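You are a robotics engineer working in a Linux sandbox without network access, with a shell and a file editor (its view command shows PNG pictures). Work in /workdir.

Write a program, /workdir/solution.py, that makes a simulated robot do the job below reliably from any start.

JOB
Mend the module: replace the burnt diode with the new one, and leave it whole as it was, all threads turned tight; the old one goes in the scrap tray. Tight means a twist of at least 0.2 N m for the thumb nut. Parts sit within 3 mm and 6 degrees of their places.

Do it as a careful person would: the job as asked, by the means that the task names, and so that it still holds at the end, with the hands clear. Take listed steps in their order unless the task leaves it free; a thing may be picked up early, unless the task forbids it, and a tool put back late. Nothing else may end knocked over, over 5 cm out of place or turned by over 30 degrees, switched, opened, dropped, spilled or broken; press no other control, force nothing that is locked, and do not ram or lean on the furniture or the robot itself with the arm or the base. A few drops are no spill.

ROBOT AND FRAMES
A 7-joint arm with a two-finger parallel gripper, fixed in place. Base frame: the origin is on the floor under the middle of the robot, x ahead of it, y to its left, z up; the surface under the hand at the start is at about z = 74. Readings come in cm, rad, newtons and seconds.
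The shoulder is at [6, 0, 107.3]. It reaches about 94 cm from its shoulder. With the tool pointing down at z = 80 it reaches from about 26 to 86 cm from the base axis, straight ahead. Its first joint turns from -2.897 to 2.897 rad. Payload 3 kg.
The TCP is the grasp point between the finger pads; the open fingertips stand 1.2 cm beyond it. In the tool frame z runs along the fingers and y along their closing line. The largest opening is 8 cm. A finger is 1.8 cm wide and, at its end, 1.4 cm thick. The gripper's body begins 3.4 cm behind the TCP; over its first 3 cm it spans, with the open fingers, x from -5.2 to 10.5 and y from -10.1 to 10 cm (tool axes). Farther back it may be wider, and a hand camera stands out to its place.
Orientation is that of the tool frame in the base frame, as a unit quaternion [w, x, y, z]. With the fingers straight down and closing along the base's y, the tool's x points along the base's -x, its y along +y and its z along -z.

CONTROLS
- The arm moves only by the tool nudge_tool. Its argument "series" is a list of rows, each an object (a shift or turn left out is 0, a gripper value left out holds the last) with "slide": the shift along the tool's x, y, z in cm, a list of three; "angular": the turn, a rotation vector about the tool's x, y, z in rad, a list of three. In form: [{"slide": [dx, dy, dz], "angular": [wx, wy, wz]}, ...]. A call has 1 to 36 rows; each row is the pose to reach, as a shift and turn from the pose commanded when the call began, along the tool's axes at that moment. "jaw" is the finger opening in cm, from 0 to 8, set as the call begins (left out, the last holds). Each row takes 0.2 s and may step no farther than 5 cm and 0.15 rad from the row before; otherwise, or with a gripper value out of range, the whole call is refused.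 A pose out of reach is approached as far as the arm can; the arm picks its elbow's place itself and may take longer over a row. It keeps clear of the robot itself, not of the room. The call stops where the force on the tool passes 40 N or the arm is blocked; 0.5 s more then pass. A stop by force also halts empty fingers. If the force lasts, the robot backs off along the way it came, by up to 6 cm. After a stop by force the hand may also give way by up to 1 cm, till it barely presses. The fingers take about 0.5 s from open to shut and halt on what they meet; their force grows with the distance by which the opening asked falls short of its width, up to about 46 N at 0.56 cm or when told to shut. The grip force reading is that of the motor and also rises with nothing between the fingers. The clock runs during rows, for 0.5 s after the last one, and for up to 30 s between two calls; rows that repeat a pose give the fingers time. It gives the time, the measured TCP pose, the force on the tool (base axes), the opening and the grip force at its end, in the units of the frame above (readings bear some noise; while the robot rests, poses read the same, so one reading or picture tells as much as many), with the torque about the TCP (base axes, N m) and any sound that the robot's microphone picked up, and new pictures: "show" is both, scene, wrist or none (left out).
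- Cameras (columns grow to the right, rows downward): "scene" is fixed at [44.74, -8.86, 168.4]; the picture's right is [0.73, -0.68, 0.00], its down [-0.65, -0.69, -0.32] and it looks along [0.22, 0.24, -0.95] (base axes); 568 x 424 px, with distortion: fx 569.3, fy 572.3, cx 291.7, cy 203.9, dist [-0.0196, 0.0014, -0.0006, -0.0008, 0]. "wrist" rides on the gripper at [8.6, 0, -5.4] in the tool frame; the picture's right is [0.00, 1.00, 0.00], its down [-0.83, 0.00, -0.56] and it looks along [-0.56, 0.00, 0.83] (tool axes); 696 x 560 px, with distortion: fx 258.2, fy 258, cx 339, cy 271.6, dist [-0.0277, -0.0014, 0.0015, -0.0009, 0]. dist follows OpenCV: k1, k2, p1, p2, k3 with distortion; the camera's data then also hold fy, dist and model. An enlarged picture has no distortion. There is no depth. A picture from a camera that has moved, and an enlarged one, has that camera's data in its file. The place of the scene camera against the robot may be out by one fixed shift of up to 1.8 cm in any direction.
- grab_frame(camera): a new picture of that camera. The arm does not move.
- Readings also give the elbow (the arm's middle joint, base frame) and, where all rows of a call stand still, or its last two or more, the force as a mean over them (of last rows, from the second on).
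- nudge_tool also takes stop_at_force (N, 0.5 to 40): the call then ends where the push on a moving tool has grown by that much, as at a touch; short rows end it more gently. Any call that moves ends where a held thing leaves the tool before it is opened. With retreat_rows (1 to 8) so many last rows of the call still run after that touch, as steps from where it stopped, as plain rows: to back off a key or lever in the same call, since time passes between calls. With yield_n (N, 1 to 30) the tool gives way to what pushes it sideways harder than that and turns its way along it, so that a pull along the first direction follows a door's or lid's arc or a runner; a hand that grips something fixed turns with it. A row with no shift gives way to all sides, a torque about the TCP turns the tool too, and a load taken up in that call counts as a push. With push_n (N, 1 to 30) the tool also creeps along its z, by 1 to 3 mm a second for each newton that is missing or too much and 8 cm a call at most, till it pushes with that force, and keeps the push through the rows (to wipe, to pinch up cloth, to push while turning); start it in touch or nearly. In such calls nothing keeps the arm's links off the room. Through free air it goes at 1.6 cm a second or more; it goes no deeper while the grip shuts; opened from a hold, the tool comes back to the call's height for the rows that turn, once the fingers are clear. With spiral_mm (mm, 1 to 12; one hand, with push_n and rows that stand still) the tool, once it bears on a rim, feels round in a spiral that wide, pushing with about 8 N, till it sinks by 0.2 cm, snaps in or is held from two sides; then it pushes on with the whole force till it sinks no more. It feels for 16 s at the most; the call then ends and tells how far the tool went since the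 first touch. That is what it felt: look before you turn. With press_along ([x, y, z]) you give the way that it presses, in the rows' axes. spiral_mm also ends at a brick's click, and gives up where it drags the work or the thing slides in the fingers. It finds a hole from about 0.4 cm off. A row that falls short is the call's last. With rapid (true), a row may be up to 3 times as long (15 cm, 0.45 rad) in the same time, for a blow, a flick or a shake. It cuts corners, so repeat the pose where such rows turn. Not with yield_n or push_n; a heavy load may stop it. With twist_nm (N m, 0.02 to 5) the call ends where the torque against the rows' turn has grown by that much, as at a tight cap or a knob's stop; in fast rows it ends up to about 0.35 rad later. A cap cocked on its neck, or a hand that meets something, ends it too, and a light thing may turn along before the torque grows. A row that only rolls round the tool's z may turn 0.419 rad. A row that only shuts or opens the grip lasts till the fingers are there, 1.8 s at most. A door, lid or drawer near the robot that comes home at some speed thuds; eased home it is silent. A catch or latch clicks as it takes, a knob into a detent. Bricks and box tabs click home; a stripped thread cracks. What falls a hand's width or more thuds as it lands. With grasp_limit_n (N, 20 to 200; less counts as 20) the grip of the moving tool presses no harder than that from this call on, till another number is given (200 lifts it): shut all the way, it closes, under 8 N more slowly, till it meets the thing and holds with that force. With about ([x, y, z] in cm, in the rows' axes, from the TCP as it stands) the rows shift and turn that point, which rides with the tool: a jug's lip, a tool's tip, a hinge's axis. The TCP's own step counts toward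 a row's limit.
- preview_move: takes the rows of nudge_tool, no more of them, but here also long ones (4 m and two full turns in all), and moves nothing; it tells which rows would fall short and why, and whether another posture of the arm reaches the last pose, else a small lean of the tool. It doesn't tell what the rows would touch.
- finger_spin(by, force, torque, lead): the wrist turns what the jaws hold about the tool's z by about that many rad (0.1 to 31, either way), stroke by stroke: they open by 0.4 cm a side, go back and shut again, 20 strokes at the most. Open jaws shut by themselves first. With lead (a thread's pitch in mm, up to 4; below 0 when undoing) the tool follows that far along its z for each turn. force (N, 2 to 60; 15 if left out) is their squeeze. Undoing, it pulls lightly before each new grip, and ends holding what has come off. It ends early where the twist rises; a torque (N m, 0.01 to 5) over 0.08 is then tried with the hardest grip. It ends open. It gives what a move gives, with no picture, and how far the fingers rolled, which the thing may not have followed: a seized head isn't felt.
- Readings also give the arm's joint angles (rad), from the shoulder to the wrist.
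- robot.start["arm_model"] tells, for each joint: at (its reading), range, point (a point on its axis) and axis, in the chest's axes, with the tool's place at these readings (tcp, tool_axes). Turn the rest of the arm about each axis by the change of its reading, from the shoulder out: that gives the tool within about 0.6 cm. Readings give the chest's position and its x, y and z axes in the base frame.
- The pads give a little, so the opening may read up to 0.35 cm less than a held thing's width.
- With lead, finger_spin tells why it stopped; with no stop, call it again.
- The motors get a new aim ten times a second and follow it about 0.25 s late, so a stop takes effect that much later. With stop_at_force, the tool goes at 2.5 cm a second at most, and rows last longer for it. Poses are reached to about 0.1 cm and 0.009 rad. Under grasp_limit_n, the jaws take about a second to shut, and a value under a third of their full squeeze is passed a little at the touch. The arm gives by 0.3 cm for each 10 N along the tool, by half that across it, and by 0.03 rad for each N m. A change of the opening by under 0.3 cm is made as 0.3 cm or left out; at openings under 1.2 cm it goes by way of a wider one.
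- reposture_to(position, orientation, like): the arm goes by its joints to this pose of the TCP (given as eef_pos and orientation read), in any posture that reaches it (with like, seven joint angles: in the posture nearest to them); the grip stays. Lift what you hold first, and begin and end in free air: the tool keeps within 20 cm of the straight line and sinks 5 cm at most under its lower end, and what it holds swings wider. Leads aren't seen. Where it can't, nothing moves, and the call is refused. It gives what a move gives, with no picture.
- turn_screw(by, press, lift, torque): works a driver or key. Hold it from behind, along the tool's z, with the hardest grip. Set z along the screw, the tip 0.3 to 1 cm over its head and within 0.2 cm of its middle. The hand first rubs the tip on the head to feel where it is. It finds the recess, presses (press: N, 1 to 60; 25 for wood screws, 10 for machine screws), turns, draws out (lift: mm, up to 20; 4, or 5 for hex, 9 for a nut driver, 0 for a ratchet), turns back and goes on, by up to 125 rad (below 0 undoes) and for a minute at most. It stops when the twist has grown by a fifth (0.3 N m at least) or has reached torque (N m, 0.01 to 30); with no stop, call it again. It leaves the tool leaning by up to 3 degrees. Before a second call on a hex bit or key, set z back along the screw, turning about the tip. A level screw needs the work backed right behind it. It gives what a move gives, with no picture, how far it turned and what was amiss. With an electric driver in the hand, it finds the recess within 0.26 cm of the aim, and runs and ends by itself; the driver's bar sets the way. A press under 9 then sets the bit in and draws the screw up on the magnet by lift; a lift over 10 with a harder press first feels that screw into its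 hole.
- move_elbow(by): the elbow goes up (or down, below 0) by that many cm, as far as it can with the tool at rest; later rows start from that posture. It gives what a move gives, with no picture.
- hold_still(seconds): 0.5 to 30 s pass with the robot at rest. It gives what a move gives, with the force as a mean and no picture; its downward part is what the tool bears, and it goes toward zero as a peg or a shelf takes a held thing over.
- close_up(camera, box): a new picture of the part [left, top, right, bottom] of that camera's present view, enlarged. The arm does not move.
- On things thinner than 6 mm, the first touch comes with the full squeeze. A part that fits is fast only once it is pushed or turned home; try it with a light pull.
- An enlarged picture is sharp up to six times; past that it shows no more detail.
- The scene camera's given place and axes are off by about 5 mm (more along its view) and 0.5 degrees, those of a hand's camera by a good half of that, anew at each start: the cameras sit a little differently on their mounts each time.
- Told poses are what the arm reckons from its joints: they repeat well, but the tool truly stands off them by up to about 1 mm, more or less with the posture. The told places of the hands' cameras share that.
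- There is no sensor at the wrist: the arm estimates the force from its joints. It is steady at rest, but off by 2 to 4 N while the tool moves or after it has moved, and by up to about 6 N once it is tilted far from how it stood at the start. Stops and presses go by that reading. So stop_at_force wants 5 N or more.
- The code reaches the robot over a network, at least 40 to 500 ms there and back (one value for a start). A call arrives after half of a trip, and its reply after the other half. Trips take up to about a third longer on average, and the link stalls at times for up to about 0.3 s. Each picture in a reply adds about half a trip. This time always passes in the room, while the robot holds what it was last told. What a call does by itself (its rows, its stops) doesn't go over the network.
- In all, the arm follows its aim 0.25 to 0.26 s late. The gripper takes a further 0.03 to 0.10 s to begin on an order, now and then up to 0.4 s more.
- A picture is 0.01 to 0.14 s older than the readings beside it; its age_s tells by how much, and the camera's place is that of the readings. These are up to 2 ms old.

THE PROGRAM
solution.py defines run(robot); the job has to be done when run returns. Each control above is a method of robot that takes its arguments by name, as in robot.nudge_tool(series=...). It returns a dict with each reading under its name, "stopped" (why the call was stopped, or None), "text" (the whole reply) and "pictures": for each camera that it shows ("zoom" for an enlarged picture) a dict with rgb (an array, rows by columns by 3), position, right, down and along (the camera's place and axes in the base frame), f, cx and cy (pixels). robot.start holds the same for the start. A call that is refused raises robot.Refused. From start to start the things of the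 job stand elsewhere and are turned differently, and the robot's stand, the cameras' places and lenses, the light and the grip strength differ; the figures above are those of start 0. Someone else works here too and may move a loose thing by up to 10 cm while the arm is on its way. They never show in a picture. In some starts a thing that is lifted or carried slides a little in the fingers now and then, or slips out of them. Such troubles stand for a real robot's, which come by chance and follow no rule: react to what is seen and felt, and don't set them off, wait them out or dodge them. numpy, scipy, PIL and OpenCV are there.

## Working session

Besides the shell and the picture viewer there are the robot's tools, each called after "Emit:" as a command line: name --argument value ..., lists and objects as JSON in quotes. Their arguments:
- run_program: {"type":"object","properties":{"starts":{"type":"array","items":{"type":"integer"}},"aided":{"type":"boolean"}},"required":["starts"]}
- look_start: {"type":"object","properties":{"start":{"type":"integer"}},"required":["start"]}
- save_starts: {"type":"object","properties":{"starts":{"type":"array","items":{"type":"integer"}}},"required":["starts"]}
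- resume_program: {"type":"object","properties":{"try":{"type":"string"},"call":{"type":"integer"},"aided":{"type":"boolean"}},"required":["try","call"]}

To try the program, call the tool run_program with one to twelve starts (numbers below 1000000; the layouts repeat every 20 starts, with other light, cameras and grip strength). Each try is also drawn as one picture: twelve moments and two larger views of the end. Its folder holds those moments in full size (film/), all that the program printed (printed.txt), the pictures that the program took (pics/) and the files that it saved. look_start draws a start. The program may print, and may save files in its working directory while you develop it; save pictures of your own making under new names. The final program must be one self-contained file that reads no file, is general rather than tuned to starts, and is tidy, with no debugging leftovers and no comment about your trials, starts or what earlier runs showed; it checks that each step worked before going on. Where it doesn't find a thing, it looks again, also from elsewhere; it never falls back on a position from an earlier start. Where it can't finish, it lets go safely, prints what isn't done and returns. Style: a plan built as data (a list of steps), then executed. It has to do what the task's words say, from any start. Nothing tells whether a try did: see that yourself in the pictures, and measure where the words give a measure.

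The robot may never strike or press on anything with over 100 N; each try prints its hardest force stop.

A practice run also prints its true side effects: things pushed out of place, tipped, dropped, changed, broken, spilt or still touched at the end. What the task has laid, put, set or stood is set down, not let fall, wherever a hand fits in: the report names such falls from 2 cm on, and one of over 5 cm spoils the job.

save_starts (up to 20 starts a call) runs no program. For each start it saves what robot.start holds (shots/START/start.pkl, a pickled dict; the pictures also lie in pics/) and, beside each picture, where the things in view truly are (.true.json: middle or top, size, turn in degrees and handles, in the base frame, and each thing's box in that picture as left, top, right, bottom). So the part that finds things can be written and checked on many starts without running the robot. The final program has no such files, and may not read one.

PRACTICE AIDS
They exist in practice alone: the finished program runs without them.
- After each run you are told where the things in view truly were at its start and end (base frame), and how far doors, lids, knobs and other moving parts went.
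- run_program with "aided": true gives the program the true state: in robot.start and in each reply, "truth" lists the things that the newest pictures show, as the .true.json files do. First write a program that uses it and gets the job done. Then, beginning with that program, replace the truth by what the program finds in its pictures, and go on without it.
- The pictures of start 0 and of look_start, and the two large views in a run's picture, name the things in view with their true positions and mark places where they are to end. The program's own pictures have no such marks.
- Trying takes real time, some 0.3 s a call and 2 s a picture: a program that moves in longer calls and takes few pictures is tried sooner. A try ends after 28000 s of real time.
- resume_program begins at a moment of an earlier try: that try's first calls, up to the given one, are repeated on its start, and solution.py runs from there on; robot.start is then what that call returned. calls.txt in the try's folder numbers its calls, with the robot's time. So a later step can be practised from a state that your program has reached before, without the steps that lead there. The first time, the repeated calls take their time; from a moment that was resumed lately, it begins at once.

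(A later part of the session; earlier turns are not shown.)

```bash
cd /workdir; ls; wc -l src/*.py; cat src/a_geometry.py src/b_shapes.py
```

```text
dev
pics
runs
shots
solution.py
src
src_v1
src_v2
src_v3
start0
   126 src/a_geometry.py
   291 src/b_shapes.py
   419 src/c_vision.py
   196 src/d_arm.py
   367 src/e_bench.py
   326 src/f_eyes.py
   395 src/g_job.py
  2120 total
"""Mend a solar module: swap the burnt diode in its box for a new one and close the box again.

Lengths are in cm, angles in rad. A pose is a 4 x 4 matrix. The module's frame has its origin on
the table under the middle of the box, x along the box and y towards the cable glands.
"""
import itertools
from dataclasses import dataclass
from functools import cached_property
from typing import NamedTuple

import cv2
import numpy as np
from scipy import ndimage
from scipy.spatial.transform import Rotation

# ---------------------------------------------------------------------------------------------
# Poses
# ---------------------------------------------------------------------------------------------

UP = np.array([0.0, 0.0, 1.0])
inverse = np.linalg.inv
length = np.linalg.norm


def pose(position=(0, 0, 0), turn=(0, 0, 0)):
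    """The pose with this position and this rotation vector."""
    result = np.eye(4)
    result[:3, :3] = cv2.Rodrigues(np.array(turn, float))[0]
    result[:3, 3] = position
    return result


def poses(numbers):
    """Poses from rows of position and rotation vector."""
    result = np.tile(np.eye(4), (len(numbers), 1, 1))
    result[:, :3, :3] = Rotation.from_rotvec(numbers[:, 3:]).as_matrix()
    result[:, :3, 3] = numbers[:, :3]
    return result


def level_poses(places):
    """Level poses from rows of x, y, z and yaw."""
    return poses(np.insert(places, [3, 3], 0.0, axis=1))


def shift(x=0.0, y=0.0, z=0.0):
    return pose((x, y, z))


def spin(angle):
    return pose(turn=(0, 0, angle))


def turn_about(point, turn):
    return pose(point, turn) @ shift(*np.negative(point))


def nudged(frame, change):
    """The frame shifted and turned along its own axes by six numbers."""
    return frame @ pose(change[:3], change[3:6])


def placed(frame, points):
    return np.asarray(points) @ frame[:3, :3].T + frame[:3, 3]


def carried(frames, points):
    """The same points placed by each of many poses."""
    return points @ frames[:, :3, :3].transpose(0, 2, 1) + frames[:, None, :3, 3]


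def turn_of(frame):
    return Rotation.from_matrix(frame[:3, :3]).as_rotvec()


def yaw_of(frame):
    return np.arctan2(frame[1, 0], frame[0, 0])


def tilt_of(frame):
    return np.arccos(np.clip(frame[2, 2], -1, 1))


def stood_up(frame):
    return shift(*frame[:3, 3]) @ spin(yaw_of(frame))


def gap(first, second):
    """Distance and angle between two poses."""
    between = inverse(first) @ second
    return length(between[:3, 3]), length(turn_of(between))


def wrapped(angle):
    return (angle + np.pi) % (2 * np.pi) - np.pi


def spaced(low, high, step):
    """Middles of the equal cells, each about one step long, that fill a stretch."""
    count = max(1, round((high - low) / step))
    return low + (np.arange(count) + 0.5) * (high - low) / count


def lattice(*axes):
    return np.stack(np.meshgrid(*axes, indexing="ij"), -1).reshape(-1, len(axes))


def block(size_x, size_y, bottom, top, x=0.0, y=0.0):
    """A box as its low and high corner."""
    return np.array([[x - size_x / 2, y - size_y / 2, bottom], [x + size_x / 2, y + size_y / 2, top]])


def grown(box, margin):
    return box + np.array([[-margin], [margin]])


def corners(box):
    return lattice(*box.T)


def surface(box, step):
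    """Points on all faces of a box, edges included."""
    points = lattice(*[np.linspace(low, high, int(np.ceil((high - low) / step)) + 1) for low, high in box.T])
    return points[np.isclose(points[:, None], box).any((1, 2))]


# ---------------------------------------------------------------------------------------------
# Shapes: edges to fit, coloured patches to search for, boxes that hide and obstruct
# ---------------------------------------------------------------------------------------------


def line(start, end, step, normal=UP, other_normal=None):
    """Edge samples: point, direction, and the normals of the two faces that meet there."""
    start, end = np.array(start, float), np.array(end, float)
    span = length(end - start)
    along = (end - start) / span
    other_normal = normal if other_normal is None else other_normal
    return [(start + along * s, along, normal, other_normal) for s in spaced(0, span, step)]


def outline(points, z, step, normal=UP):
    following = [*points[1:], points[0]]
    return [edge for a, b in zip(points, following) for edge in line((*a, z), (*b, z), step, normal)]


def rim(box, step):
    """The outline of a box's top face."""
    (x0, y0, _), (x1, y1, top) = box
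    return outline([(x0, y0), (x1, y0), (x1, y1), (x0, y1)], top, step)


def ring(radius, z, count, x=0.0, y=0.0, facing=1.0, walled=False):
    """A level circle on a face that looks up or down, or at the end of a round wall."""
    edges = []
    for angle in spaced(0, 2 * np.pi, 2 * np.pi / count):
        out = np.array([np.cos(angle), np.sin(angle), 0.0])
        edges.append(((x, y, z) + radius * out, np.cross(UP, out), facing * UP, out if walled else facing * UP))
    return edges


def post(radius, bottom, top, step, x=0.0, y=0.0):
    """Lines up a round wall. Their opposed normals mark them as seen only in outline."""
    edges = []
    for angle in spaced(0, 2 * np.pi, np.pi / 10):
        out = np.array([np.cos(angle), np.sin(angle), 0.0])
        edges += line((x, y, bottom) + radius * out, (x, y, top) + radius * out, step, out, -out)
    return edges


def box_edges(box, step):
    edges, axes = [], np.eye(3)
    for run in range(3):
        a, b = (run + 1) % 3, (run + 2) % 3
        for side_a, side_b in itertools.product((0, 1), repeat=2):
            ends = box.copy()
            ends[:, a], ends[:, b] = box[side_a, a], box[side_b, b]
            edges += line(*ends, step, axes[a] * (2 * side_a - 1), axes[b] * (2 * side_b - 1))
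    return edges


def face(box, axis, side, step):
    """Points that cover one face of a box."""
    return lattice(*[[box[side, k]] if k == axis else spaced(*box[:, k], step) for k in range(3)])


def skin(box, step, colour, without=()):
    """Patches on a box's faces: colour, points, normal and the area of each point."""
    patches = []
    for axis, side in itertools.product(range(3), (0, 1)):
        if (axis, side) not in without:
            points = face(box, axis, side, step)
            area = np.prod(np.delete(box[1] - box[0], axis))
            patches.append((colour, points, np.eye(3)[axis] * (2 * side - 1), area / len(points)))
    return patches


def sheet(box, step, colour, hole=None, weight=1.0):
    """A patch on a box's top face, less the part within a hole."""
    points = face(box, 2, 1, step)
    if hole is not None:
        points = points[((points < hole[0]) | (points > hole[1]))[:, :2].any(1)]
    return [(colour, points, UP, weight * step * step)]


def flat(lists):
    return list(itertools.chain.from_iterable(lists))


class Shape:
    def __init__(self, edges=(), patches=(), boxes=()):
        table = np.array(edges, float).reshape(-1, 4, 3)
        self.points, self.directions, self.normals = table[:, 0], table[:, 1], table[:, 2:]
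        self.rounded = length(self.normals.sum(1), axis=1) < 1e-6
        self.patches = list(patches)
        self.boxes = list(boxes)
        steps = [length(self.points - np.roll(self.points, side, 0), axis=1, keepdims=True) for side in (-1, 1)]
        self.spans = np.clip(np.minimum(*steps), 0.3, 1.6) * self.directions

    def shown(self, sights, some=slice(None)):
        """Which edge samples face a viewer who lies in these directions from them."""
        facing = np.maximum(*(np.einsum("...j,...j", sights, self.normals[some, side]) for side in (0, 1)))
        return np.where(self.rounded[some], facing < 0.16 * length(sights[..., :2], axis=-1), facing > 0.08)


def joined(parts):
    """One shape from (shape, pose) pairs that are square to each other."""
    edges = [np.concatenate([placed(frame, shape.points)[:, None], shape.directions[:, None] @ frame[:3, :3].T,
                             shape.normals @ frame[:3, :3].T], 1) for shape, frame in parts]
    boxes = [np.sort(placed(frame, box), 0) for shape, frame in parts for box in shape.boxes]
    return Shape(np.vstack(edges), boxes=boxes)


# ---------------------------------------------------------------------------------------------
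# The things of the job. Each has its origin in the middle of its foot.
# ---------------------------------------------------------------------------------------------

TABLE = 74.0
FRAME = block(34, 24, 0, 2.0)
BACK_SHEET = block(32, 22, 0, 0.6)
BOX_BASE = block(13.58, 5.58, 0.6, 2.17)
SOCKET_STRIP = block(8.22, 2.0, 0.6, 2.0)
STUDS = (-5.0, 5.0)
STUD_TOP = 6.3
SOCKETS = (-2.7, 0.0, 2.7)
DIODE_SEAT, LID_SEAT, SINK_SEAT, NUT_SEAT = 1.1, 2.2, 3.8, 5.4
NUT_FREE = 6.0
BOX_SPACE = block(15, 7, 0.6, 7.0)
THREAD_PITCH = 0.1
TRAY_FLOOR = 0.4
FINGER_PLAY = 1.3
ROLLED = tuple((turn, 0, 0) for turn in (0, np.pi / 2, -np.pi / 2, np.pi))


class Line(NamedTuple):
    """A way to shut the fingers on a thing: along its x axis, turned about its z and then about its x axis."""
    width: float
    height: float                               # of the point on its z axis that the line runs through
    angle: float = np.pi / 2
    roll: float = 0.0
    leans: float = np.pi                        # how far the hand may lean about the line
    slack: float = 0.6                          # how far the fingers may stay back


@dataclass(eq=False)
class Kind:
    """What things of one kind have in common."""
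    shape: Shape
    colour: str                                 # by which it is spotted
    area: tuple                                 # least and most of that colour in view, cm^2
    bounds: np.ndarray
    solids: list = None                         # boxes that the hand keeps out of, if not the bounds
    coloured: list = None                       # boxes that have its colour, if not the bounds
    details: Shape = Shape()                    # further edges, too faint to go by
    hollow: float = 0.0                         # how far things may reach into it from below
    middle: float = 0.0                         # height of the point that is gripped
    lines: tuple = ()                           # along which the fingers may shut on it
    rests: tuple = ((0, 0, 0),)                 # turns in which it may lie, upright first
    slants: tuple = ()                          # turns from which it settles into one of these when let go
    twins: tuple = (0.0,)                       # turns about its z axis that change nothing
    lookalikes: tuple = (np.eye(4),)            # moves after which it looks much the same
    on_pins: bool = False                       # upright, it tips about its x axis at a touch

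    @property
    def body(self):
        """The box round its solid parts."""
        return np.array([np.min(self.shape.boxes, (0, 1)), np.max(self.shape.boxes, (0, 1))])

    def opening(self, holds):
        """For tool poses in its frame, the openings at which the fingers pass over it."""
        widths = np.minimum(np.abs(holds[..., :3, 1]) @ np.ptp(self.bounds, axis=0), max(self.lines).width)
        return np.round(widths, 1) + FINGER_PLAY

    def resting(self, turn):
        """Its pose when it lies so turned, centred on the origin of a level surface."""
        turned = pose(turn=turn)
        points = placed(turned, corners(self.bounds))
        return shift(*-placed(turned, (0, 0, self.middle))[:2], -points[:, 2].min()) @ turned


def walls(outer, inner):
    """The four boxes between two outlines."""
    (wide, deep, top), (in_x, in_y, _) = outer[1], inner[1]
    return flat((block(wide - in_x, 2 * deep, 0, top, x=side * (wide + in_x) / 2),
                 block(2 * wide, deep - in_y, 0, top, y=side * (deep + in_y) / 2)) for side in (-1, 1))


def module_kind():
    edges = (box_edges(FRAME, 1.5) + rim(block(32, 22, 0, 2.0), 1.5) + box_edges(BOX_BASE, 0.3) + rim(SOCKET_STRIP, 0.4)
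             + flat(ring(0.2, STUD_TOP, 20, x) + post(0.29, 5.5, 6.15, 0.07, x) for x in STUDS))
    patches = (sheet(block(32, 22, 0, 1.0), 2.0, "pale", hole=block(20, 13, 0, 1))
               + sheet(block(12, 4, 0, 2.2), 1.0, "dark", hole=block(4, 5, 0, 1), weight=5)
               + sheet(block(40, 30, 0, 0), 1.5, "table", hole=block(36, 26, 0, 1)))
    glands = block(7, 1.6, 0.6, 2.1, y=3.6)
    solids = [BACK_SHEET, BOX_BASE, glands, *walls(FRAME, BACK_SHEET),
              *(block(wide, wide, 0.6, top, x) for x in STUDS for wide, top in ((1.2, SINK_SEAT), (0.7, STUD_TOP)))]
    details = (flat(rim(block(32, 22, 0, top), 1.5) for top in (0.6, 1.3)) + rim(block(33, 23, 0, 2.0), 1.5)
               + flat(rim(block(13.1, 5.1, 0, top), 0.3) for top in (1.0, 2.17)))
    return Kind(Shape(edges, patches), "dark", (12, 220), FRAME, solids, [BOX_BASE, glands], Shape(details))


def lid_kind():
    body = block(13.58, 5.58, 0, 3.2)
    edges = (box_edges(body, 0.25) + outline([(-2.0, -1.64), (2.0, -1.64), (0, 1.78)], 3.2, 0.15)
             + flat(ring(0.38, 3.2, 16, x) for x in STUDS))
    sign = np.array([(x, y, 3.2) for x, y in ((-1.4, -1.35), (1.4, -1.35), (-0.9, -0.8), (0.9, -0.8), (-0.15, 1.1))])
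    patches = (skin(body, 1.0, "dark", without=[(2, 1)]) + sheet(body, 0.8, "dark", hole=block(4.2, 3.8, 0, 1))
               + [("gold", sign, UP, 3.0), ("dark", sign[:4] * (1, -1, 1), UP, 3.0)])
    return Kind(Shape(edges, patches, [body]), "dark", (35, 160), body,
                hollow=3.0, middle=2.0, lines=(Line(5.6, 2.0, leans=0.35),), lookalikes=(np.eye(4), spin(np.pi)))


def sink_kind():
    plate, comb = block(12, 3, 0, 0.3), block(8, 3, 0.3, 1.2)
    fins = [block(8, 0.2, 0.3, 1.2, y=0.56 * k) for k in np.arange(6) - 2.5]
    edges = (box_edges(plate, 0.15) + flat(ring(0.38, 0.3, 24, x) for x in STUDS)
             + flat(rim(fin, 0.5) for fin in fins)
             + flat(line((x, y, 0.3), (x, y, 1.2), 0.3, (np.sign(x), 0, 0))
                    for fin in fins for x, y in lattice(*fin.T[:2])))
    patches = sheet(plate, 0.6, "metal", hole=comb) + skin(comb, 0.6, "metal")
    lines = [Line(width, 0.6, roll=roll, leans=0.35) for width, roll in ((3.0, 0), (1.2, np.pi / 2), (1.2, -np.pi / 2))]
    return Kind(Shape(edges, patches, [plate, *fins]), "metal", (14, 70), block(12, 3, 0, 1.2), middle=0.6, lines=lines,
                rests=ROLLED, slants=((1.15, 0, 0), (-1.15, 0, 0)), twins=(0.0, np.pi),
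                lookalikes=(np.eye(4), turn_about((0, 0, 0.6), (np.pi, 0, 0))))


def nut_kind():
    """A knurled wheel on a narrow collar."""
    edges = (post(1.32, 0.6, 1.4, 0.2) + ring(1.32, 1.5, 60, walled=True) + ring(0.32, 1.5, 24)
             + ring(1.32, 0.5, 60, facing=-1, walled=True) + post(0.8, 0.05, 0.45, 0.2)
             + ring(0.8, 0, 48, facing=-1, walled=True) + ring(0.32, 0, 24, facing=-1))
    grid = lattice(spaced(-1.3, 1.3, 0.3), spaced(-1.3, 1.3, 0.3), [0.0])
    radii = length(grid, axis=1)
    patches = [("gold", grid[(radii > inner) & (radii < outer)] + z * UP, facing * UP, 0.09)
               for inner, outer, z, facing in ((0.43, 1.27, 1.5, 1), (0.8, 1.27, 0.5, -1), (0.43, 0.8, 0, -1))]
    for point, _, _, out in ring(1.28, 0, 12, walled=True):
        patches.append(("gold", point + np.outer(spaced(0.5, 1.5, 0.33), UP), out, 0.22))
    shape = Shape(edges, patches, [block(1.86, 1.86, 0.5, 1.5), block(1.1, 1.1, 0, 0.5)])
    return Kind(shape, "gold", (1.5, 10), block(2.64, 2.64, 0, 1.5), middle=0.75, lines=(Line(2.62, 0.75, 0.0),),
                rests=ROLLED, slants=((0.45, 0, 0), (-0.45, 0, 0)), twins=tuple(np.arange(12) * np.pi / 6),
                lookalikes=(np.eye(4), *(turn_about(z * UP, (np.pi, 0, 0)) for z in (0.75, 1.0))))


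def plain_nut(frame):
    """Of a nut's many like poses, the one with its x axis level."""
    return shift(*frame[:3, 3]) @ spin(np.arctan2(frame[0, 2], -frame[1, 2])) @ pose(turn=(tilt_of(frame), 0, 0))


def diode_kind(colour):
    """The stripe is at the +x end."""
    body, rest, stripe = block(1.78, 1.18, 0.91, 2.69), block(1.4, 1.2, 0.9, 2.7, -0.2), block(0.4, 1.2, 0.9, 2.7, 0.7)
    border = [edge for edge in box_edges(stripe, 0.12) if abs(edge[0][0] - 0.5) < 1e-6]
    sides = [(point, along, *[other if abs(normal[0]) else normal] * 2) for point, along, normal, other in border]
    edges = box_edges(body, 0.1) + sides + flat(post(0.15, 0.15, 0.85, 0.07, x) for x in (-0.45, 0.45))
    patches = skin(rest, 0.3, colour, without=[(0, 1)]) + skin(stripe, 0.2, "stripe", without=[(0, 0)])
    quarter = np.pi / 2
    lines = [Line(1.2, 2.0), Line(1.8, 1.6, 0.0), *(Line(2.7, 1.35, roll=roll, leans=0.1, slack=0.15)
                                                    for roll in (quarter, -quarter))]
    lookalikes = [turn_about(body.mean(0), (0, k * quarter, 0)) @ spin(turn) for k in range(4) for turn in (0, np.pi)]
    return Kind(Shape(edges, patches, [body]), colour, (0.8, 7), block(1.8, 1.2, 0, 2.7),
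                middle=2.0, lines=lines, lookalikes=lookalikes, on_pins=True,
                slants=((2.8, 0, 0), (-2.8, 0, 0), (0, 1.95, 0), (0, -1.95, 0)),
                rests=(*ROLLED, (0, quarter, 0), (0, -quarter, 0)))


def tray_kind():
    outer, floor = block(11, 9, 0, 2.8), block(10, 8, 0, TRAY_FLOOR)
    patches = skin(outer, 0.7, "gold") + flat(sheet(block(15, 13, 0, z), 0.7, "not gold", outer, 0.3) for z in (0, 2.8))
    return Kind(Shape(patches=patches), "gold", (40, 200), outer, [floor, *walls(outer, floor)])


def holder_kind():
    body = block(6, 5, 0, 1.6)
    return Kind(Shape(patches=skin(body, 0.5, "blue")), "blue", (12, 70), body)


def leaflet_kind():
    """A card that leans back from its foot line, the x axis."""
    slope = np.array([0.0, 0.5, 1.0])
    normal = np.array([0.0, -0.89, 0.45])

    def on_card(xs, heights):
        return np.array([(x, 0, 0) + slope * height for x in xs for height in heights])

    across, up = np.linspace(-20, 20, 21), np.linspace(1, 12, 6)
    patches = [("pale", on_card(across, (0.5, 1.5)), normal, 1.0),
               ("table", lattice(across, (-1.0, -2.0), [0.0]), UP, 1.0),
               ("pale", on_card((-20.4, -19.5, 19.5, 20.4), up), normal, 1.0),
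               ("table", on_card((-22.8, -21.8, 21.8, 22.8), up[:3]), normal, 2.0)]
    steps = [block(45, 21 - y, 0, min(2 * (y + 3), 27), y=(21 + y) / 2) for y in np.arange(-1.5, 12, 1.5)]
    return Kind(Shape(patches=patches), "pale", (0, 0), block(42, 19.3, 0, 26.5, y=9.65), steps)


MODULE, LID, SINK, NUT = module_kind(), lid_kind(), sink_kind(), nut_kind()
DIODE, BURNT_DIODE = diode_kind("dark"), diode_kind("scorched")
TRAY, HOLDER, LEAFLET = tray_kind(), holder_kind(), leaflet_kind()
```

```bash
cd /workdir; cat src/d_arm.py src/e_bench.py
```

```text
# ---------------------------------------------------------------------------------------------
# The arm. A stance is a tool pose as six numbers: position, heading (where the wrist camera
# faces, seen from above) and lean (a turn about the base's x and y).
# ---------------------------------------------------------------------------------------------

SHOULDER = np.array([6.0, 0.0, 107.3])
UPPER_ARM, FOREARM, WRIST_ASIDE, WRIST_BEHIND = 32.6, 39.3, 8.8, 20.7
LEAST_BEND, ROLL_MIDDLE, ROLL_PLAY = -0.2, -0.785, 2.55
EASY_STRETCH = 64.0                             # up to which the elbow can swing to give any roll
DOWNWARD = np.diag([-1.0, 1.0, -1.0, 1.0])
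TOUCH = 6.0


class Trouble(Exception):
    """Something did not go as it should."""


def tool_at(stance):
    return pose(stance[:3], (*stance[4:], 0)) @ spin(stance[3]) @ DOWNWARD


def stance_of(tool):
    lean = np.cross(-UP, tool[:3, 2]) / np.sinc(lean_of(tool) / np.pi)
    return np.array([*tool[:3, 3], yaw_of(pose(turn=-lean) @ tool @ DOWNWARD), *lean[:2]])


def lean_of(tools):
    return np.arccos(np.clip(-tools[..., 2, 2], -1, 1))


def upward(tools):
    """The steepest way up that keeps the fingers in their planes."""
    way = UP - tools[..., :3, 1] * tools[..., 2:3, 1]
    return way / length(way, axis=-1, keepdims=True)


def bearing(point):
    return np.arctan2(point[1] - SHOULDER[1], point[0] - SHOULDER[0])


def posture(tools):
    """For tool poses: the distance from shoulder to wrist, the wrist's bend, its roll from mid-range."""
    out = tools[..., :3, 3] - WRIST_BEHIND * tools[..., :3, 2] - SHOULDER
    x, y, z = np.einsum("...ij,...i->j...", tools[..., :3, :3], out)
    aside = np.hypot(x, y) - WRIST_ASIDE
    stretch = np.hypot(aside, z)
    at_wrist = np.arccos(np.clip((stretch ** 2 + FOREARM ** 2 - UPPER_ARM ** 2) / (2 * stretch * FOREARM), -1, 1))
    return stretch, np.arctan2(aside, z) - at_wrist, wrapped(np.arctan2(y, -x) - ROLL_MIDDLE)


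def reachable(tools, spare=0.15):
    stretch, bend, roll = posture(tools)
    longest = np.where(np.abs(roll) < ROLL_PLAY, UPPER_ARM + FOREARM - spare, EASY_STRETCH)
    return (stretch > 30) & (stretch < longest) & (bend > LEAST_BEND)


def upright_tool(position, roll):
    """The tool pointing straight down, with the last joint so far from mid-range."""
    return tool_at([*position, bearing(position) - ROLL_MIDDLE - roll, 0, 0])


def finger_boxes(opening):
    parts = ((1.8, 0.0, 1.4, -1.2, 1.2), (2.0, 0.3, 2.4, -2.4, -1.2), (2.2, 0.0, 3.6, -3.7, -2.4))
    return [block(wide, outer - inner, back, front, y=side * (opening + inner + outer) / 2)
            for wide, inner, outer, back, front in parts for side in (-1, 1)]


PALM = block(6.6, 20.2, -12, -3.5)
HAND_BOXES = [PALM, block(10.4, 14, -12, -4.5), block(7.7, 9, -12, -3.5, x=3.85), block(4, 9, -12, -4.4, x=7),
              block(4, 9, -12, -5.6, x=8.6)]
HAND_POINTS = np.vstack([surface(box, 3.0) for box in (*HAND_BOXES, block(13, 13, -32, -12))]
                        + [surface(box * (1, 1, 0) + (0, 0, box[1, 2]), 1.2) for box in HAND_BOXES])


def hand_points(opening):
    return np.vstack([HAND_POINTS, *(surface(box, 0.8) for box in finger_boxes(opening))])


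def eased(stances, step):
    """Tool poses, one for each row, that run along a line of stances and start and end gently."""
    changes = np.diff(stances, axis=0)
    rows = np.maximum(length(changes[:, :3], axis=1) / step,
                      (np.abs(changes[:, 3]) + length(changes[:, 4:], axis=1)) / 0.14)
    marks = np.concatenate([[0], np.cumsum(rows + 1e-6)])
    count = int(np.ceil(min(marks[-1] + 2, 3 * marks[-1])))
    paces = np.minimum(np.minimum(np.arange(1, count + 1), np.arange(count, 0, -1)), 3)
    times = np.cumsum(paces) / paces.sum() * marks[-1]
    return [tool_at(stance) for stance in np.transpose([np.interp(times, marks, numbers) for numbers in stances.T])]


class Arm:
    """Moves the tool to absolute poses. Keeps the measured pose (frame) and the commanded one (aim)."""

    def __init__(self, robot):
        self.robot = robot
        self.carrying = self.halted = False
        self._read(robot.start)
        self.aim = self.frame

    def _read(self, reply):
        w, x, y, z = reply["orientation"]
        self.frame = pose(reply["eef_pos"], Rotation.from_quat((x, y, z, w)).as_rotvec())
        self.opening = reply["grip_width"]
        self.load = -reply["wrist_force"][2]
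        self.roll = reply["joint angles"][6] - ROLL_MIDDLE

    def _order(self, control, aim=None, **arguments):
        """One call, after which the commanded pose is this aim, or else wherever the tool has got to."""
        reply = control(**arguments)
        self._read(reply)
        self.halted = aim is None or bool(reply["stopped"]) or np.greater(gap(aim, self.frame), (0.8, 0.08)).any()
        self.aim = self.frame if self.halted else aim
        if self.carrying and (self.opening < 0.5 or "left the tool" in (reply["stopped"] or "")):
            self.carrying = False
            raise Trouble("it slipped out of the fingers")
        return reply

    def _send(self, steps, **options):
        """One call with rows given as (shift, turn) from the commanded pose."""
        series = [{"slide": list(map(float, slide)), "angular": list(map(float, turn))} for slide, turn in steps]
        return self._order(self.robot.nudge_tool, self.aim @ pose(*steps[-1]), series=series, **options)

    def follow(self, tools, **options):
        """Run through tool poses. Tells whether the last one was reached without a stop."""
        while tools:
            steps = [(step[:3, 3], turn_of(step)) for step in inverse(self.aim) @ tools[:36]]
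            steps = list(itertools.takewhile(lambda step: length(step[1]) < 2.9, steps))
            self._send(steps, **options)
            if self.halted:
                return False
            tools = tools[len(steps):]
        return True

    def trim(self):
        """In free air: let the commanded pose, which is only reckoned, drift towards the measured one."""
        miss = inverse(self.aim) @ self.frame
        slide = miss[:3, 3] - 0.7 * np.clip(miss[:3, 3], -0.12, 0.12)
        self.aim = self.aim @ pose(slide, 0.3 * turn_of(miss))

    def line_to(self, target):
        """The stances here and at a target, with the turn between them inside the last joint's range."""
        start, end = stance_of(self.aim), stance_of(target)
        turn = wrapped(bearing(end) - bearing(start)) - (posture(target)[2] - self.roll)
        if max(gap(self.aim, target) * np.array([0.02, 1])) < 0.2:
            turn = 0.0
        end[3] = start[3] + turn + wrapped(end[3] - start[3] - turn)
        return np.array([start, end])

    def move(self, target, step=1.5):
        if max(gap(self.aim, target)) > 0.002 and not self.follow(eased(self.line_to(target), step) + [target]):
            raise Trouble("the arm was held up")

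    def feel(self, way, careful=0.6):
        """Shift by a vector, slowly on its last part, until something is touched. Tells whether it was."""
        start, span = self.aim, length(way)
        quick = max(span - careful, 0.0)
        marks = [*np.linspace(0, quick, int(np.ceil(quick / 0.45)) + 1)[1:],
                 *np.linspace(quick, span, int(np.ceil((span - quick) / 0.15)) + 1)[1:]]
        if self.follow([shift(*way * mark / span) @ start for mark in marks], stop_at_force=TOUCH):
            return False
        self.aim = shift(*way * ((self.frame - start)[:3, 3] @ way) / span ** 2) @ start
        return True

    def feel_down(self, target, beyond=0.0, up=UP):
        """Sink to a pose, and so far beyond it, until something is touched. Gives the height left over it."""
        self.move(shift(*up * (up @ (self.aim - target)[:3, 3])) @ target)
        for _ in range(3):
            before = up @ (self.aim - target)[:3, 3]
            touched = self.feel(-up * (before + beyond), 0.6 + beyond)
            height = up @ (self.frame - target)[:3, 3]
            if not touched or height < 0.15 or height > before - 0.1:
                break
        return height

    def press_down(self, force, **options):
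        """Push straight down, whichever way the tool leans."""
        along = (-self.frame[2, :3]).tolist()
        self._order(self.robot.nudge_tool, series=[{}] * 10, push_n=force, press_along=along, **options)

    def set_jaw(self, opening):
        self.carrying = False
        self._send([(np.zeros(3), np.zeros(3))] * 2, jaw=opening)
        if opening > 0:
            self.trim()

    def stroke(self, angle, point, opening):
        """Set the fingers, then roll about the tool's z while shifting to a point."""
        count, way = int(np.ceil(abs(angle) / 0.4)), placed(inverse(self.aim), point)
        self._send([(way * share, (0, 0, angle * share)) for share in np.arange(count + 1) / count], jaw=opening)
        if self.halted:
            raise Trouble("the fingers were held up as they turned")

    def spin_fingers(self, **arguments):
        return self._order(self.robot.finger_spin, **arguments)["text"]


# ---------------------------------------------------------------------------------------------
# What is where, and where the hand has room
# ---------------------------------------------------------------------------------------------

GRIP_DEPTH = 0.8
HOVER = 4.0
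MOST_LEAN = 1.0
PIVOT_COST, REGRIP_COST = 1.5, 3.0
WORK_SPACE = block(100, 64, 0, 0, y=6)


@dataclass(eq=False)
class Thing:
    name: str
    kind: Kind
    base: object = None                         # what it moves with: the module, the arm or nothing
    local: np.ndarray = None                    # its pose on that base, as last known
    known: bool = False
    seat: np.ndarray = None                     # the pose on the module at which it belongs

    @property
    def frame(self):
        return self.local if self.base is None else self.base.frame @ self.local

    @property
    def middle(self):
        return placed(self.frame, (0, 0, self.kind.middle))

    def put(self, frame, base=None):
        self.base, self.known = base, True
        self.local = frame if base is None else inverse(base.frame) @ frame

    def mount(self, module, seat):
        self.base, self.local, self.seat, self.known = module, seat, seat, True


@dataclass
class Places:
    """Poses, in the frame of a base, at which a thing may be let go, and what speaks against each."""
    base: Thing
    local: np.ndarray
    costs: np.ndarray = 0.0
    most_lean: float = MOST_LEAN
    best_roll: float = 0.0

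    @property
    def frames(self):
        return self.base.frame @ self.local


@dataclass
class Grip:
    tool: np.ndarray                            # where the fingers shut
    hold: np.ndarray                            # the tool's pose in the thing's frame once they have
    width: float
    opening: float
    cost: float = 0.0

    @property
    def approach(self):
        return shift(*HOVER * upward(self.tool)) @ self.tool


class Relief:
    """The height of the table and of what stands on it, each thing grown sideways by a margin."""
    CELL, CELLS = 0.25, 960

    def __init__(self, things, margin=0.0):
        self.heights = np.full((self.CELLS, self.CELLS), TABLE, np.float32)
        solids = [(placed(thing.frame, corners(box))[:, 2].max(), placed(thing.frame, corners(grown(box, margin))))
                  for thing in things for box in thing.kind.solids or [thing.kind.bounds]]
        for top, points in sorted(solids, key=lambda solid: solid[0]):
            cv2.fillConvexPoly(self.heights, cv2.convexHull(self._cells(points)), top)

    def _cells(self, points):
        return np.clip(points[..., :2] / self.CELL + (self.CELLS + 1) / 2, 0, self.CELLS - 1).astype(np.int32)

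    def at(self, points):
        cells = self._cells(points)
        return self.heights[cells[..., 1], cells[..., 0]]

    def room(self, frames, points):
        """For each pose, how far the points that ride on it could sink before one touches."""
        rooms = [np.zeros(0)]
        for some in np.split(frames, range(200, len(frames), 200)):
            world = carried(some, points)
            rooms.append((world[..., 2] - self.at(world)).min(1))
        return np.concatenate(rooms)

    def lay(self, kind, rest, places):
        """About how a thing would lie on one of its sides at each of many places (x, y, z, yaw)."""
        lying = kind.resting(rest)
        low, high = np.sort(placed(lying, kind.bounds), 0)
        foot = lattice(*[np.linspace(low[k], high[k], int((high[k] - low[k]) / 0.9) + 2) for k in (0, 1)], [0.0])
        heights = self.at(carried(level_poses(places), foot))
        heights -= np.float32(kind.hollow * (np.abs(foot[:, :2]) < high[:2] - 0.1).all(1))
        slopes = lattice(*[(0, 0.1, -0.1, 0.25, -0.25, 0.45, -0.45, 0.7, -0.7)] * 2)
        levels = np.array([(heights - np.float32(foot[:, :2] @ slope)).max(1) for slope in slopes])
        lowest = (levels + 0.2 * length(slopes, axis=1, keepdims=True)).argmin(0)
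        tilts = poses(np.pad(np.arctan(slopes[lowest, ::-1] * (1, -1)), ((0, 0), (3, 1))))
        return level_poses(np.column_stack([places[:, :2], levels[lowest, range(len(places))], places[:, 3]])) @ tilts @ lying

    def oddness(self, kind, frames):
        """How unlikely it is that a thing lies in each of many poses: tilted, or sunk into the ground."""
        points = carried(frames, corners(kind.bounds))
        ground = self.at(points)
        tilt = np.arccos(np.clip(np.abs(frames[:, 2, :3]).max(1), 0, 1))
        sunk = (np.minimum(ground, TABLE + BACK_SHEET[1, 2]) - points[..., 2]).max(1)
        return 0.08 * tilt * (1 + (np.ptp(ground, axis=1) < 0.1)) + 0.2 * np.maximum(sunk - 0.1, 0)


def holds_of(kind, leans, lines=None):
    """Tool poses, in a thing's frame, at which the fingers shut on it."""
    return np.array([pose(line.height * UP, (line.roll, 0, 0)) @ tool_at([0, 0, 0, line.angle + side, 0, 0])
                     @ pose(turn=(0, lean, 0)) @ shift(z=-GRIP_DEPTH)
                     for line in lines or kind.lines for side in (-np.pi / 2, np.pi / 2)
                     for lean in leans if abs(lean) <= line.leans])


def may_pivot(kind, holds):
    """Whether a thing so held can stand on its pins between the fingers while they turn upright."""
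    return kind.on_pins & (np.abs(holds[..., 1, 1]) > 0.9) & (lean_of(holds) > 0.12) & (lean_of(holds) < MOST_LEAN)


class Bench:
    def __init__(self, arm):
        kinds = {"module": MODULE, "lid": LID, "heat sink": SINK, "first nut": NUT, "second nut": NUT,
                 "new diode": DIODE, "burnt diode": BURNT_DIODE, "sound diode": DIODE, "other sound diode": DIODE,
                 "scrap tray": TRAY, "holder": HOLDER, "leaflet": LEAFLET}
        self.arm = arm
        self.things = {name: Thing(name, kind) for name, kind in kinds.items()}
        self.module = self["module"]
        self.overviews = []
        self.shuffle = np.random.default_rng(0).permutation(3000)

    def __getitem__(self, name):
        return self.things[name]

    @property
    def held(self):
        return next((thing for thing in self.things.values() if thing.base is self.arm), None)

    def standing(self, *but):
        """The things whose places are known, except these and what is in the hand."""
        return [thing for thing in self.things.values()
                if thing.known and thing.base is not self.arm and thing not in but]

    def mounted(self):
        return [thing for thing in self.standing() if thing.base is self.module]

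    def note(self, thing, frame):
        """Record where a loose thing was found. On the axis of its seat it counts as a part of the module."""
        last = frame if thing.local is None else thing.frame
        twins = thing.kind.twins if frame[2, 2] > 0.99 else [0.0]
        thing.put(min((frame @ spin(turn) for turn in twins), key=lambda twin: gap(twin, last)[1]))
        if thing.seat is not None:
            off = inverse(self.module.frame @ thing.seat) @ thing.frame
            turned = tilt_of(off) if thing.kind is NUT else length(turn_of(off))
            if length(off[:2, 3]) < 0.25 and off[2, 3] < 0.9 and turned < 0.12:
                thing.put(self.module.frame @ thing.seat @ shift(z=max(off[2, 3], 0)), self.module)

    def assembly(self, *but):
        """The shape of the module with the parts that are on it."""
        parts = [(part.kind.shape, part.local) for part in self.mounted() if part not in but]
        return joined([(MODULE.shape, np.eye(4)), *parts])

    def covers(self, points):
        """Which points lie over the part of the table on which the work goes on."""
        local = placed(inverse(self.module.frame), points)
        return ((local > WORK_SPACE[0]) & (local < WORK_SPACE[1]))[..., :2].all(-1)

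    def open_ground(self, points):
        """Which points lie where a loose thing is worth looking for: about in reach, and not on the leaflet."""
        leaflet = Relief(thing for thing in self.standing() if thing.kind is LEAFLET)
        return self.covers(points) & (length(points[:, :2] - SHOULDER[:2], axis=1) < 98) & (leaflet.at(points) == TABLE)

    def room(self, tools, opening, margin):
        """How far the hand, with what it holds, could sink from each pose."""
        points = hand_points(opening)
        if self.held:
            points = np.vstack([points, placed(self.held.local, surface(self.held.kind.bounds, 1.0))])
        return Relief(self.standing(), margin).room(np.array(tools), points)

    def travel(self, target, opening=8.0):
        """Go to a pose, over whatever stands on the way. An empty hand is opened so far meanwhile."""
        jaw = {} if self.held else {"jaw": opening}
        start, end = self.arm.line_to(target)
        stances = np.linspace(start, end, 60)
        room = self.room([tool_at(stance) for stance in stances], max([self.arm.opening, *jaw.values()]), margin=1.3)
        needed = stances[:, 2] + np.maximum(1.0 - room, 0)
        way = np.linspace(0, length((end - start)[:2]) + 10 * length((end - start)[3:]), len(stances))
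        stances[:, 2] = (needed - 0.6 * np.abs(way[:, None] - way)).max(1)
        legs = [np.array([start, stances[0]]), stances, np.array([stances[-1], end])]
        rows = flat(eased(leg, 2.0 if self.held else 3.0) for leg in legs if length(leg[-1] - leg[0]) > 0.01)
        if not self.arm.follow(rows + [target], **jaw):
            raise Trouble("the arm was held up on its way")
        self.arm.trim()

    def lookout(self, point, height, heading):
        """A pose from which the wrist camera has a point in view, facing as near a heading as it can."""
        choices = lattice(spaced(-np.pi, np.pi, 0.2), np.arange(0, 1.3 * height, 2), (0, 4, 8))
        tools = np.array([tool_at([*point + (height + higher) * UP, heading + turn, 0, 0]) @ shift(x=back)
                          for turn, back, higher in choices])
        costs = np.abs(choices) @ (1.0, 0.08, 0.1)
        fine = reachable(tools, spare=1.0) & (np.abs(posture(tools)[2]) < 2.2) & self.covers(tools[:, :3, 3])
        fine[fine] = self.room(tools[fine].reshape(-1, 4, 4), 8, margin=1.5) > 1.5
        return tools[np.argmin(np.where(fine, costs, np.inf))] if fine.any() else None

    # ----- choosing grips and places

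    def effort(self, thing, tools, openings, most_lean=MOST_LEAN, best_roll=0.0):
        """How awkward each of some tool poses at a thing is; infinite where the hand can't be."""
        lean, (stretch, bend, roll) = lean_of(tools), posture(tools)
        effort = (3 * lean + 0.1 * (roll - best_roll) ** 2 + 4 * np.maximum(np.abs(roll) - ROLL_PLAY, 0)
                  + 1.5 * np.maximum(stretch - 70, 0) + 5 * np.maximum(0.1 - bend, 0))
        fine = (lean < most_lean) & (np.abs(tools[..., 2, 1]) < 0.45)
        fine[fine] = reachable(tools[fine]) & reachable(shift(z=HOVER) @ tools[fine])
        near, wide = (Relief(self.standing(thing), margin) for margin in (0.25, 1.0))
        for opening in np.unique(openings):
            some, points = fine & (openings == opening), hand_points(opening)
            fine[some] = near.room(tools[some], points) > 0.08
            effort[some & fine] += 0.5 * (wide.room(tools[some & fine], points) < 0)
        return np.where(fine, effort, np.inf)

    def _costs(self, thing, places, holds):
        """What it costs to let a thing go at each of some places from each of some holds."""
        tools = places.frames[:, None] @ holds
        effort = self.effort(thing, tools, thing.kind.opening(holds), places.most_lean, places.best_roll)
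        return effort + np.reshape(places.costs, (-1, 1))

    def _onward(self, thing, places, holds):
        """What it costs to bring a thing from each of some holds to the best place without leaving it."""
        costs = self._costs(thing, places, holds).min(0)
        for upright in holds_of(thing.kind, [0.0], thing.kind.lines[:1]):
            pivots = np.isinf(costs) & may_pivot(thing.kind, holds) & (holds[:, 1, 1] * upright[1, 1] > 0)
            if pivots.any():
                footings = self.footings(thing, upright)
                costs[pivots] = PIVOT_COST + self._costs(thing, footings, holds[pivots]).min(0, initial=np.inf)
        return costs

    def choose(self, thing, places):
        """The best of some places for the thing as it is held, or None."""
        costs = self._costs(thing, places, inverse(thing.local)[None])[:, 0]
        return places.frames[costs.argmin()] if np.isfinite(costs).any() else None

    def _grips(self, thing, frame, line):
        """The grips along one closing line that bring a thing to this pose as the fingers shut."""
        twist = 0.0 if thing.kind is NUT else gap(frame, thing.frame)[1]
        tools = frame @ holds_of(thing.kind, np.radians(np.arange(-180, 180, 5)), [line])
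        tools = tools[(lean_of(tools) < MOST_LEAN) & (twist < 0.45)]
        opening = min(line.width + FINGER_PLAY + 4.4 * twist, 8)
        lifts = np.clip(0.3 - Relief(self.standing(thing), 0.25).room(tools, hand_points(opening)), 0, line.slack)
        tools[:, :3, 3] += lifts[:, None] * upward(tools)
        costs = self.effort(thing, tools, opening) + 3 * lifts + 0.3 / line.slack + 6 * np.maximum(twist, np.abs(tools[:, 2, 1]))
        return [Grip(tool, inverse(frame) @ tool, line.width, opening, cost)
                for tool, cost in zip(tools, costs) if np.isfinite(cost)]

    def _rough_grips(self, thing, line, count=20000):
        """Grips off a thing's middle and askew, with little play: for one that is hard to get at."""
        kind, random = thing.kind, np.random.default_rng(0)
        holds = holds_of(kind, np.radians(np.arange(-180, 180, 5)), [line])
        holds = holds[np.argsort(lean_of(thing.frame @ holds))[(random.geometric(0.1, count) - 1) % len(holds)]]
        aside = 0.6 + 0.35 * kind.bounds[1, 0]
        offsets = poses(random.uniform((-aside, 0, -2 * line.slack, 0, 0, 0), (aside, 0, 0, 0, 0, 0), (count, 6)))
        twists = random.uniform(-1, 1, (count, 6)) * (0, 0, 0, 0.4, 0, 0.45)
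        tools = thing.frame @ holds @ shift(z=GRIP_DEPTH) @ poses(twists) @ shift(z=-GRIP_DEPTH) @ offsets
        spans = 2 * np.abs(carried(inverse(tools) @ thing.frame, kind.shape.points[::3])[..., 1]).max(1)
        openings = np.minimum(0.3 * np.ceil((spans + random.uniform(0.3, FINGER_PLAY, count)) / 0.3), 8)
        costs = (self.effort(thing, tools, openings) + 4 * length(twists, axis=1) + 1 / np.maximum(openings - spans, 0.01)
                 + np.abs(offsets[:, 0, 3]) / aside - offsets[:, 2, 3])
        inside, grips = lattice(*[spaced(*ends, 0.3) for ends in kind.body.T]), []
        for k in np.argsort(costs)[:300]:
            between = placed(inverse(holds[k] @ offsets[k]), inside)
            area = 0.3 ** 3 / line.width * ((np.abs(between[:, 0]) < 0.9) & (between[:, 2] < 1.2)).sum()
            if costs[k] < 20 and area > 0.5:
                grips.append(Grip(tools[k], holds[k] @ offsets[k], line.width, openings[k], costs[k] + 2 / area))
        return grips

    def plan_grip(self, thing, places=None):
        """The best grip on a thing where it lies, with an eye to where it is to go."""
        lines, turns = thing.kind.lines, NUT.twins[:6] if thing.kind is NUT else [0.0]
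        grips = flat(self._grips(thing, thing.frame @ spin(turn), line) for turn in turns for line in lines)
        if thing.kind.on_pins and thing.base is None and tilt_of(thing.frame) < 0.8:
            grips += flat(self._grips(thing, stood_up(thing.frame) @ pose(turn=(tilt, 0, 0)), lines[0])
                          for tilt in np.linspace(-0.4, 0.4, 9))
        grips = grips or flat(self._rough_grips(thing, line) for line in lines)
        if not grips:
            raise Trouble(f"the fingers can't get at the {thing.name}")
        costs, holds = np.array([grip.cost for grip in grips]), np.array([grip.hold for grip in grips])
        if places is not None:
            onward = self._onward(thing, places, holds)
            if np.isinf(onward).all():
                onward = self._costs(thing, self.stopovers(thing, places), holds).min(0)
            costs += np.minimum(onward, 100)
        return grips[costs.argmin()]

    def free_spots(self, thing, turn, scattered=False):
        """Level poses on the module's frame, so turned, where the table or the back sheet is bare, and their costs.

        Either a few near the thing, or more of them from all over.
        """
        spots = lattice(*[np.arange(*WORK_SPACE[:, k], 1.5) for k in (0, 1)], [0.0])
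        footprint = placed(spin(turn), face(grown(thing.kind.bounds, 2.4), 2, 0, 1.0) * (1, 1, 0))
        around = placed(self.module.frame, spots[:, None] + footprint)
        levels = Relief(self.standing(thing), 0.4).at(around) - TABLE
        bare = np.max([view.colour_at("table", view.project(around)) for view in self.overviews], 0) > 0
        free = (np.abs(levels - BACK_SHEET[1, 2]) < 0.01).all(1) | ((levels == 0) & bare).all(1)
        for other in self.standing(thing):
            if other.base is None and other.kind is DIODE:
                free &= length((around - other.middle)[..., :2], axis=2).min(1) > 9
        free &= length((around.mean(1) - SHOULDER)[:, :2], axis=1) < 76
        places = np.column_stack([spots[:, :2], levels[:, 0], np.full(len(spots), turn)])[free]
        near = placed(inverse(self.module.frame), thing.middle) / 3 + (0, -2, 0)
        costs = 0.05 * length((places[:, :3] - near)[:, :2], axis=1)
        chosen = self.shuffle[self.shuffle < len(places)][:16] if scattered else np.argsort(costs)[:21:3]
        return level_poses(places[chosen]), costs[chosen]

    def parking(self, thing, scattered=False):
        """Places at which a part can wait, upright if that can be done."""
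        kind, options = thing.kind, []
        small = length(kind.bounds[1, :2]) < 3
        lies = [(kind.resting(kind.rests[0]), 20.0 * kind.on_pins)]
        lies += [(shift(z=0.3) @ kind.resting(rest), 6.0 * (not kind.on_pins)) for rest in kind.rests[1:]]
        lies += [(shift(z=0.2) @ kind.resting(slant), 0.7) for slant in kind.slants]
        for way in (0.0,) if small else (0.0, np.pi / 2):
            for spot, far in zip(*self.free_spots(thing, way, scattered)):
                options += [(spot @ spin(turn) @ lie, far + cost)
                            for turn in np.arange(0, 6.2, np.pi / 6 if small else np.pi) for lie, cost in lies]
        if not options:
            raise Trouble(f"there is no free place for the {thing.name}")
        return Places(self.module, *map(np.array, zip(*options)))

    def settled(self, thing, frames):
        """The poses in which a thing comes to rest from these: on the face that lies under its middle."""
        kind, frames = thing.kind, np.array(frames)
        normals = np.concatenate([-frames[:, :3, :3], frames[:, :3, :3]], 2).transpose(0, 2, 1)
        faces = (normals[..., 2] / np.abs(kind.bounds - kind.middle * UP).ravel()).argmin(1)
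        normals = normals[range(len(frames)), faces]
        turns = np.cross(normals, -UP) / np.sinc(np.arccos(np.clip(-normals[:, 2:], -1, 1)) / np.pi)
        middles = carried(frames, kind.middle * UP[None])[:, 0]
        frames = poses(np.hstack([middles, turns])) @ poses(np.hstack([-middles, 0 * turns])) @ frames
        frames[:, 2, 3] += Relief(self.standing(thing)).at(middles) - carried(frames, corners(kind.bounds))[..., 2].min(1)
        return frames

    def stopovers(self, thing, places):
        """Places at which a part can be left to be gripped anew, costed with the whole way on to other places."""
        parking = self.parking(thing, scattered=True)
        holds = holds_of(thing.kind, np.radians(np.arange(-180, 180, 10)))
        leaving = self._costs(thing, parking, holds)
        taking = self.effort(thing, shift(z=0.5) @ self.settled(thing, parking.frames)[:, None] @ holds,
                             thing.kind.opening(holds))
        taking[thing.kind.on_pins & (parking.local[:, 2, 2] > 0.9)] = np.inf
        onward = self._onward(thing, places, holds)
        for _ in range(3):
            after = np.minimum((taking + onward).min(1), 50) + REGRIP_COST
            onward = np.minimum(onward, (leaving + after[:, None]).min(0))
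        return Places(self.module, parking.local, parking.costs + after)

    def footings(self, diode, hold):
        """Places at which a diode can stand while the fingers turn to another hold."""
        spots, costs = self.free_spots(diode, 0.0, scattered=True)
        turned = np.reshape([spot @ spin(turn) for spot in spots for turn in NUT.twins], (-1, 4, 4))
        places = Places(self.module, turned, np.repeat(costs, len(NUT.twins)))
        places.costs = self._costs(diode, places, hold[None])[:, 0]
        return places
```

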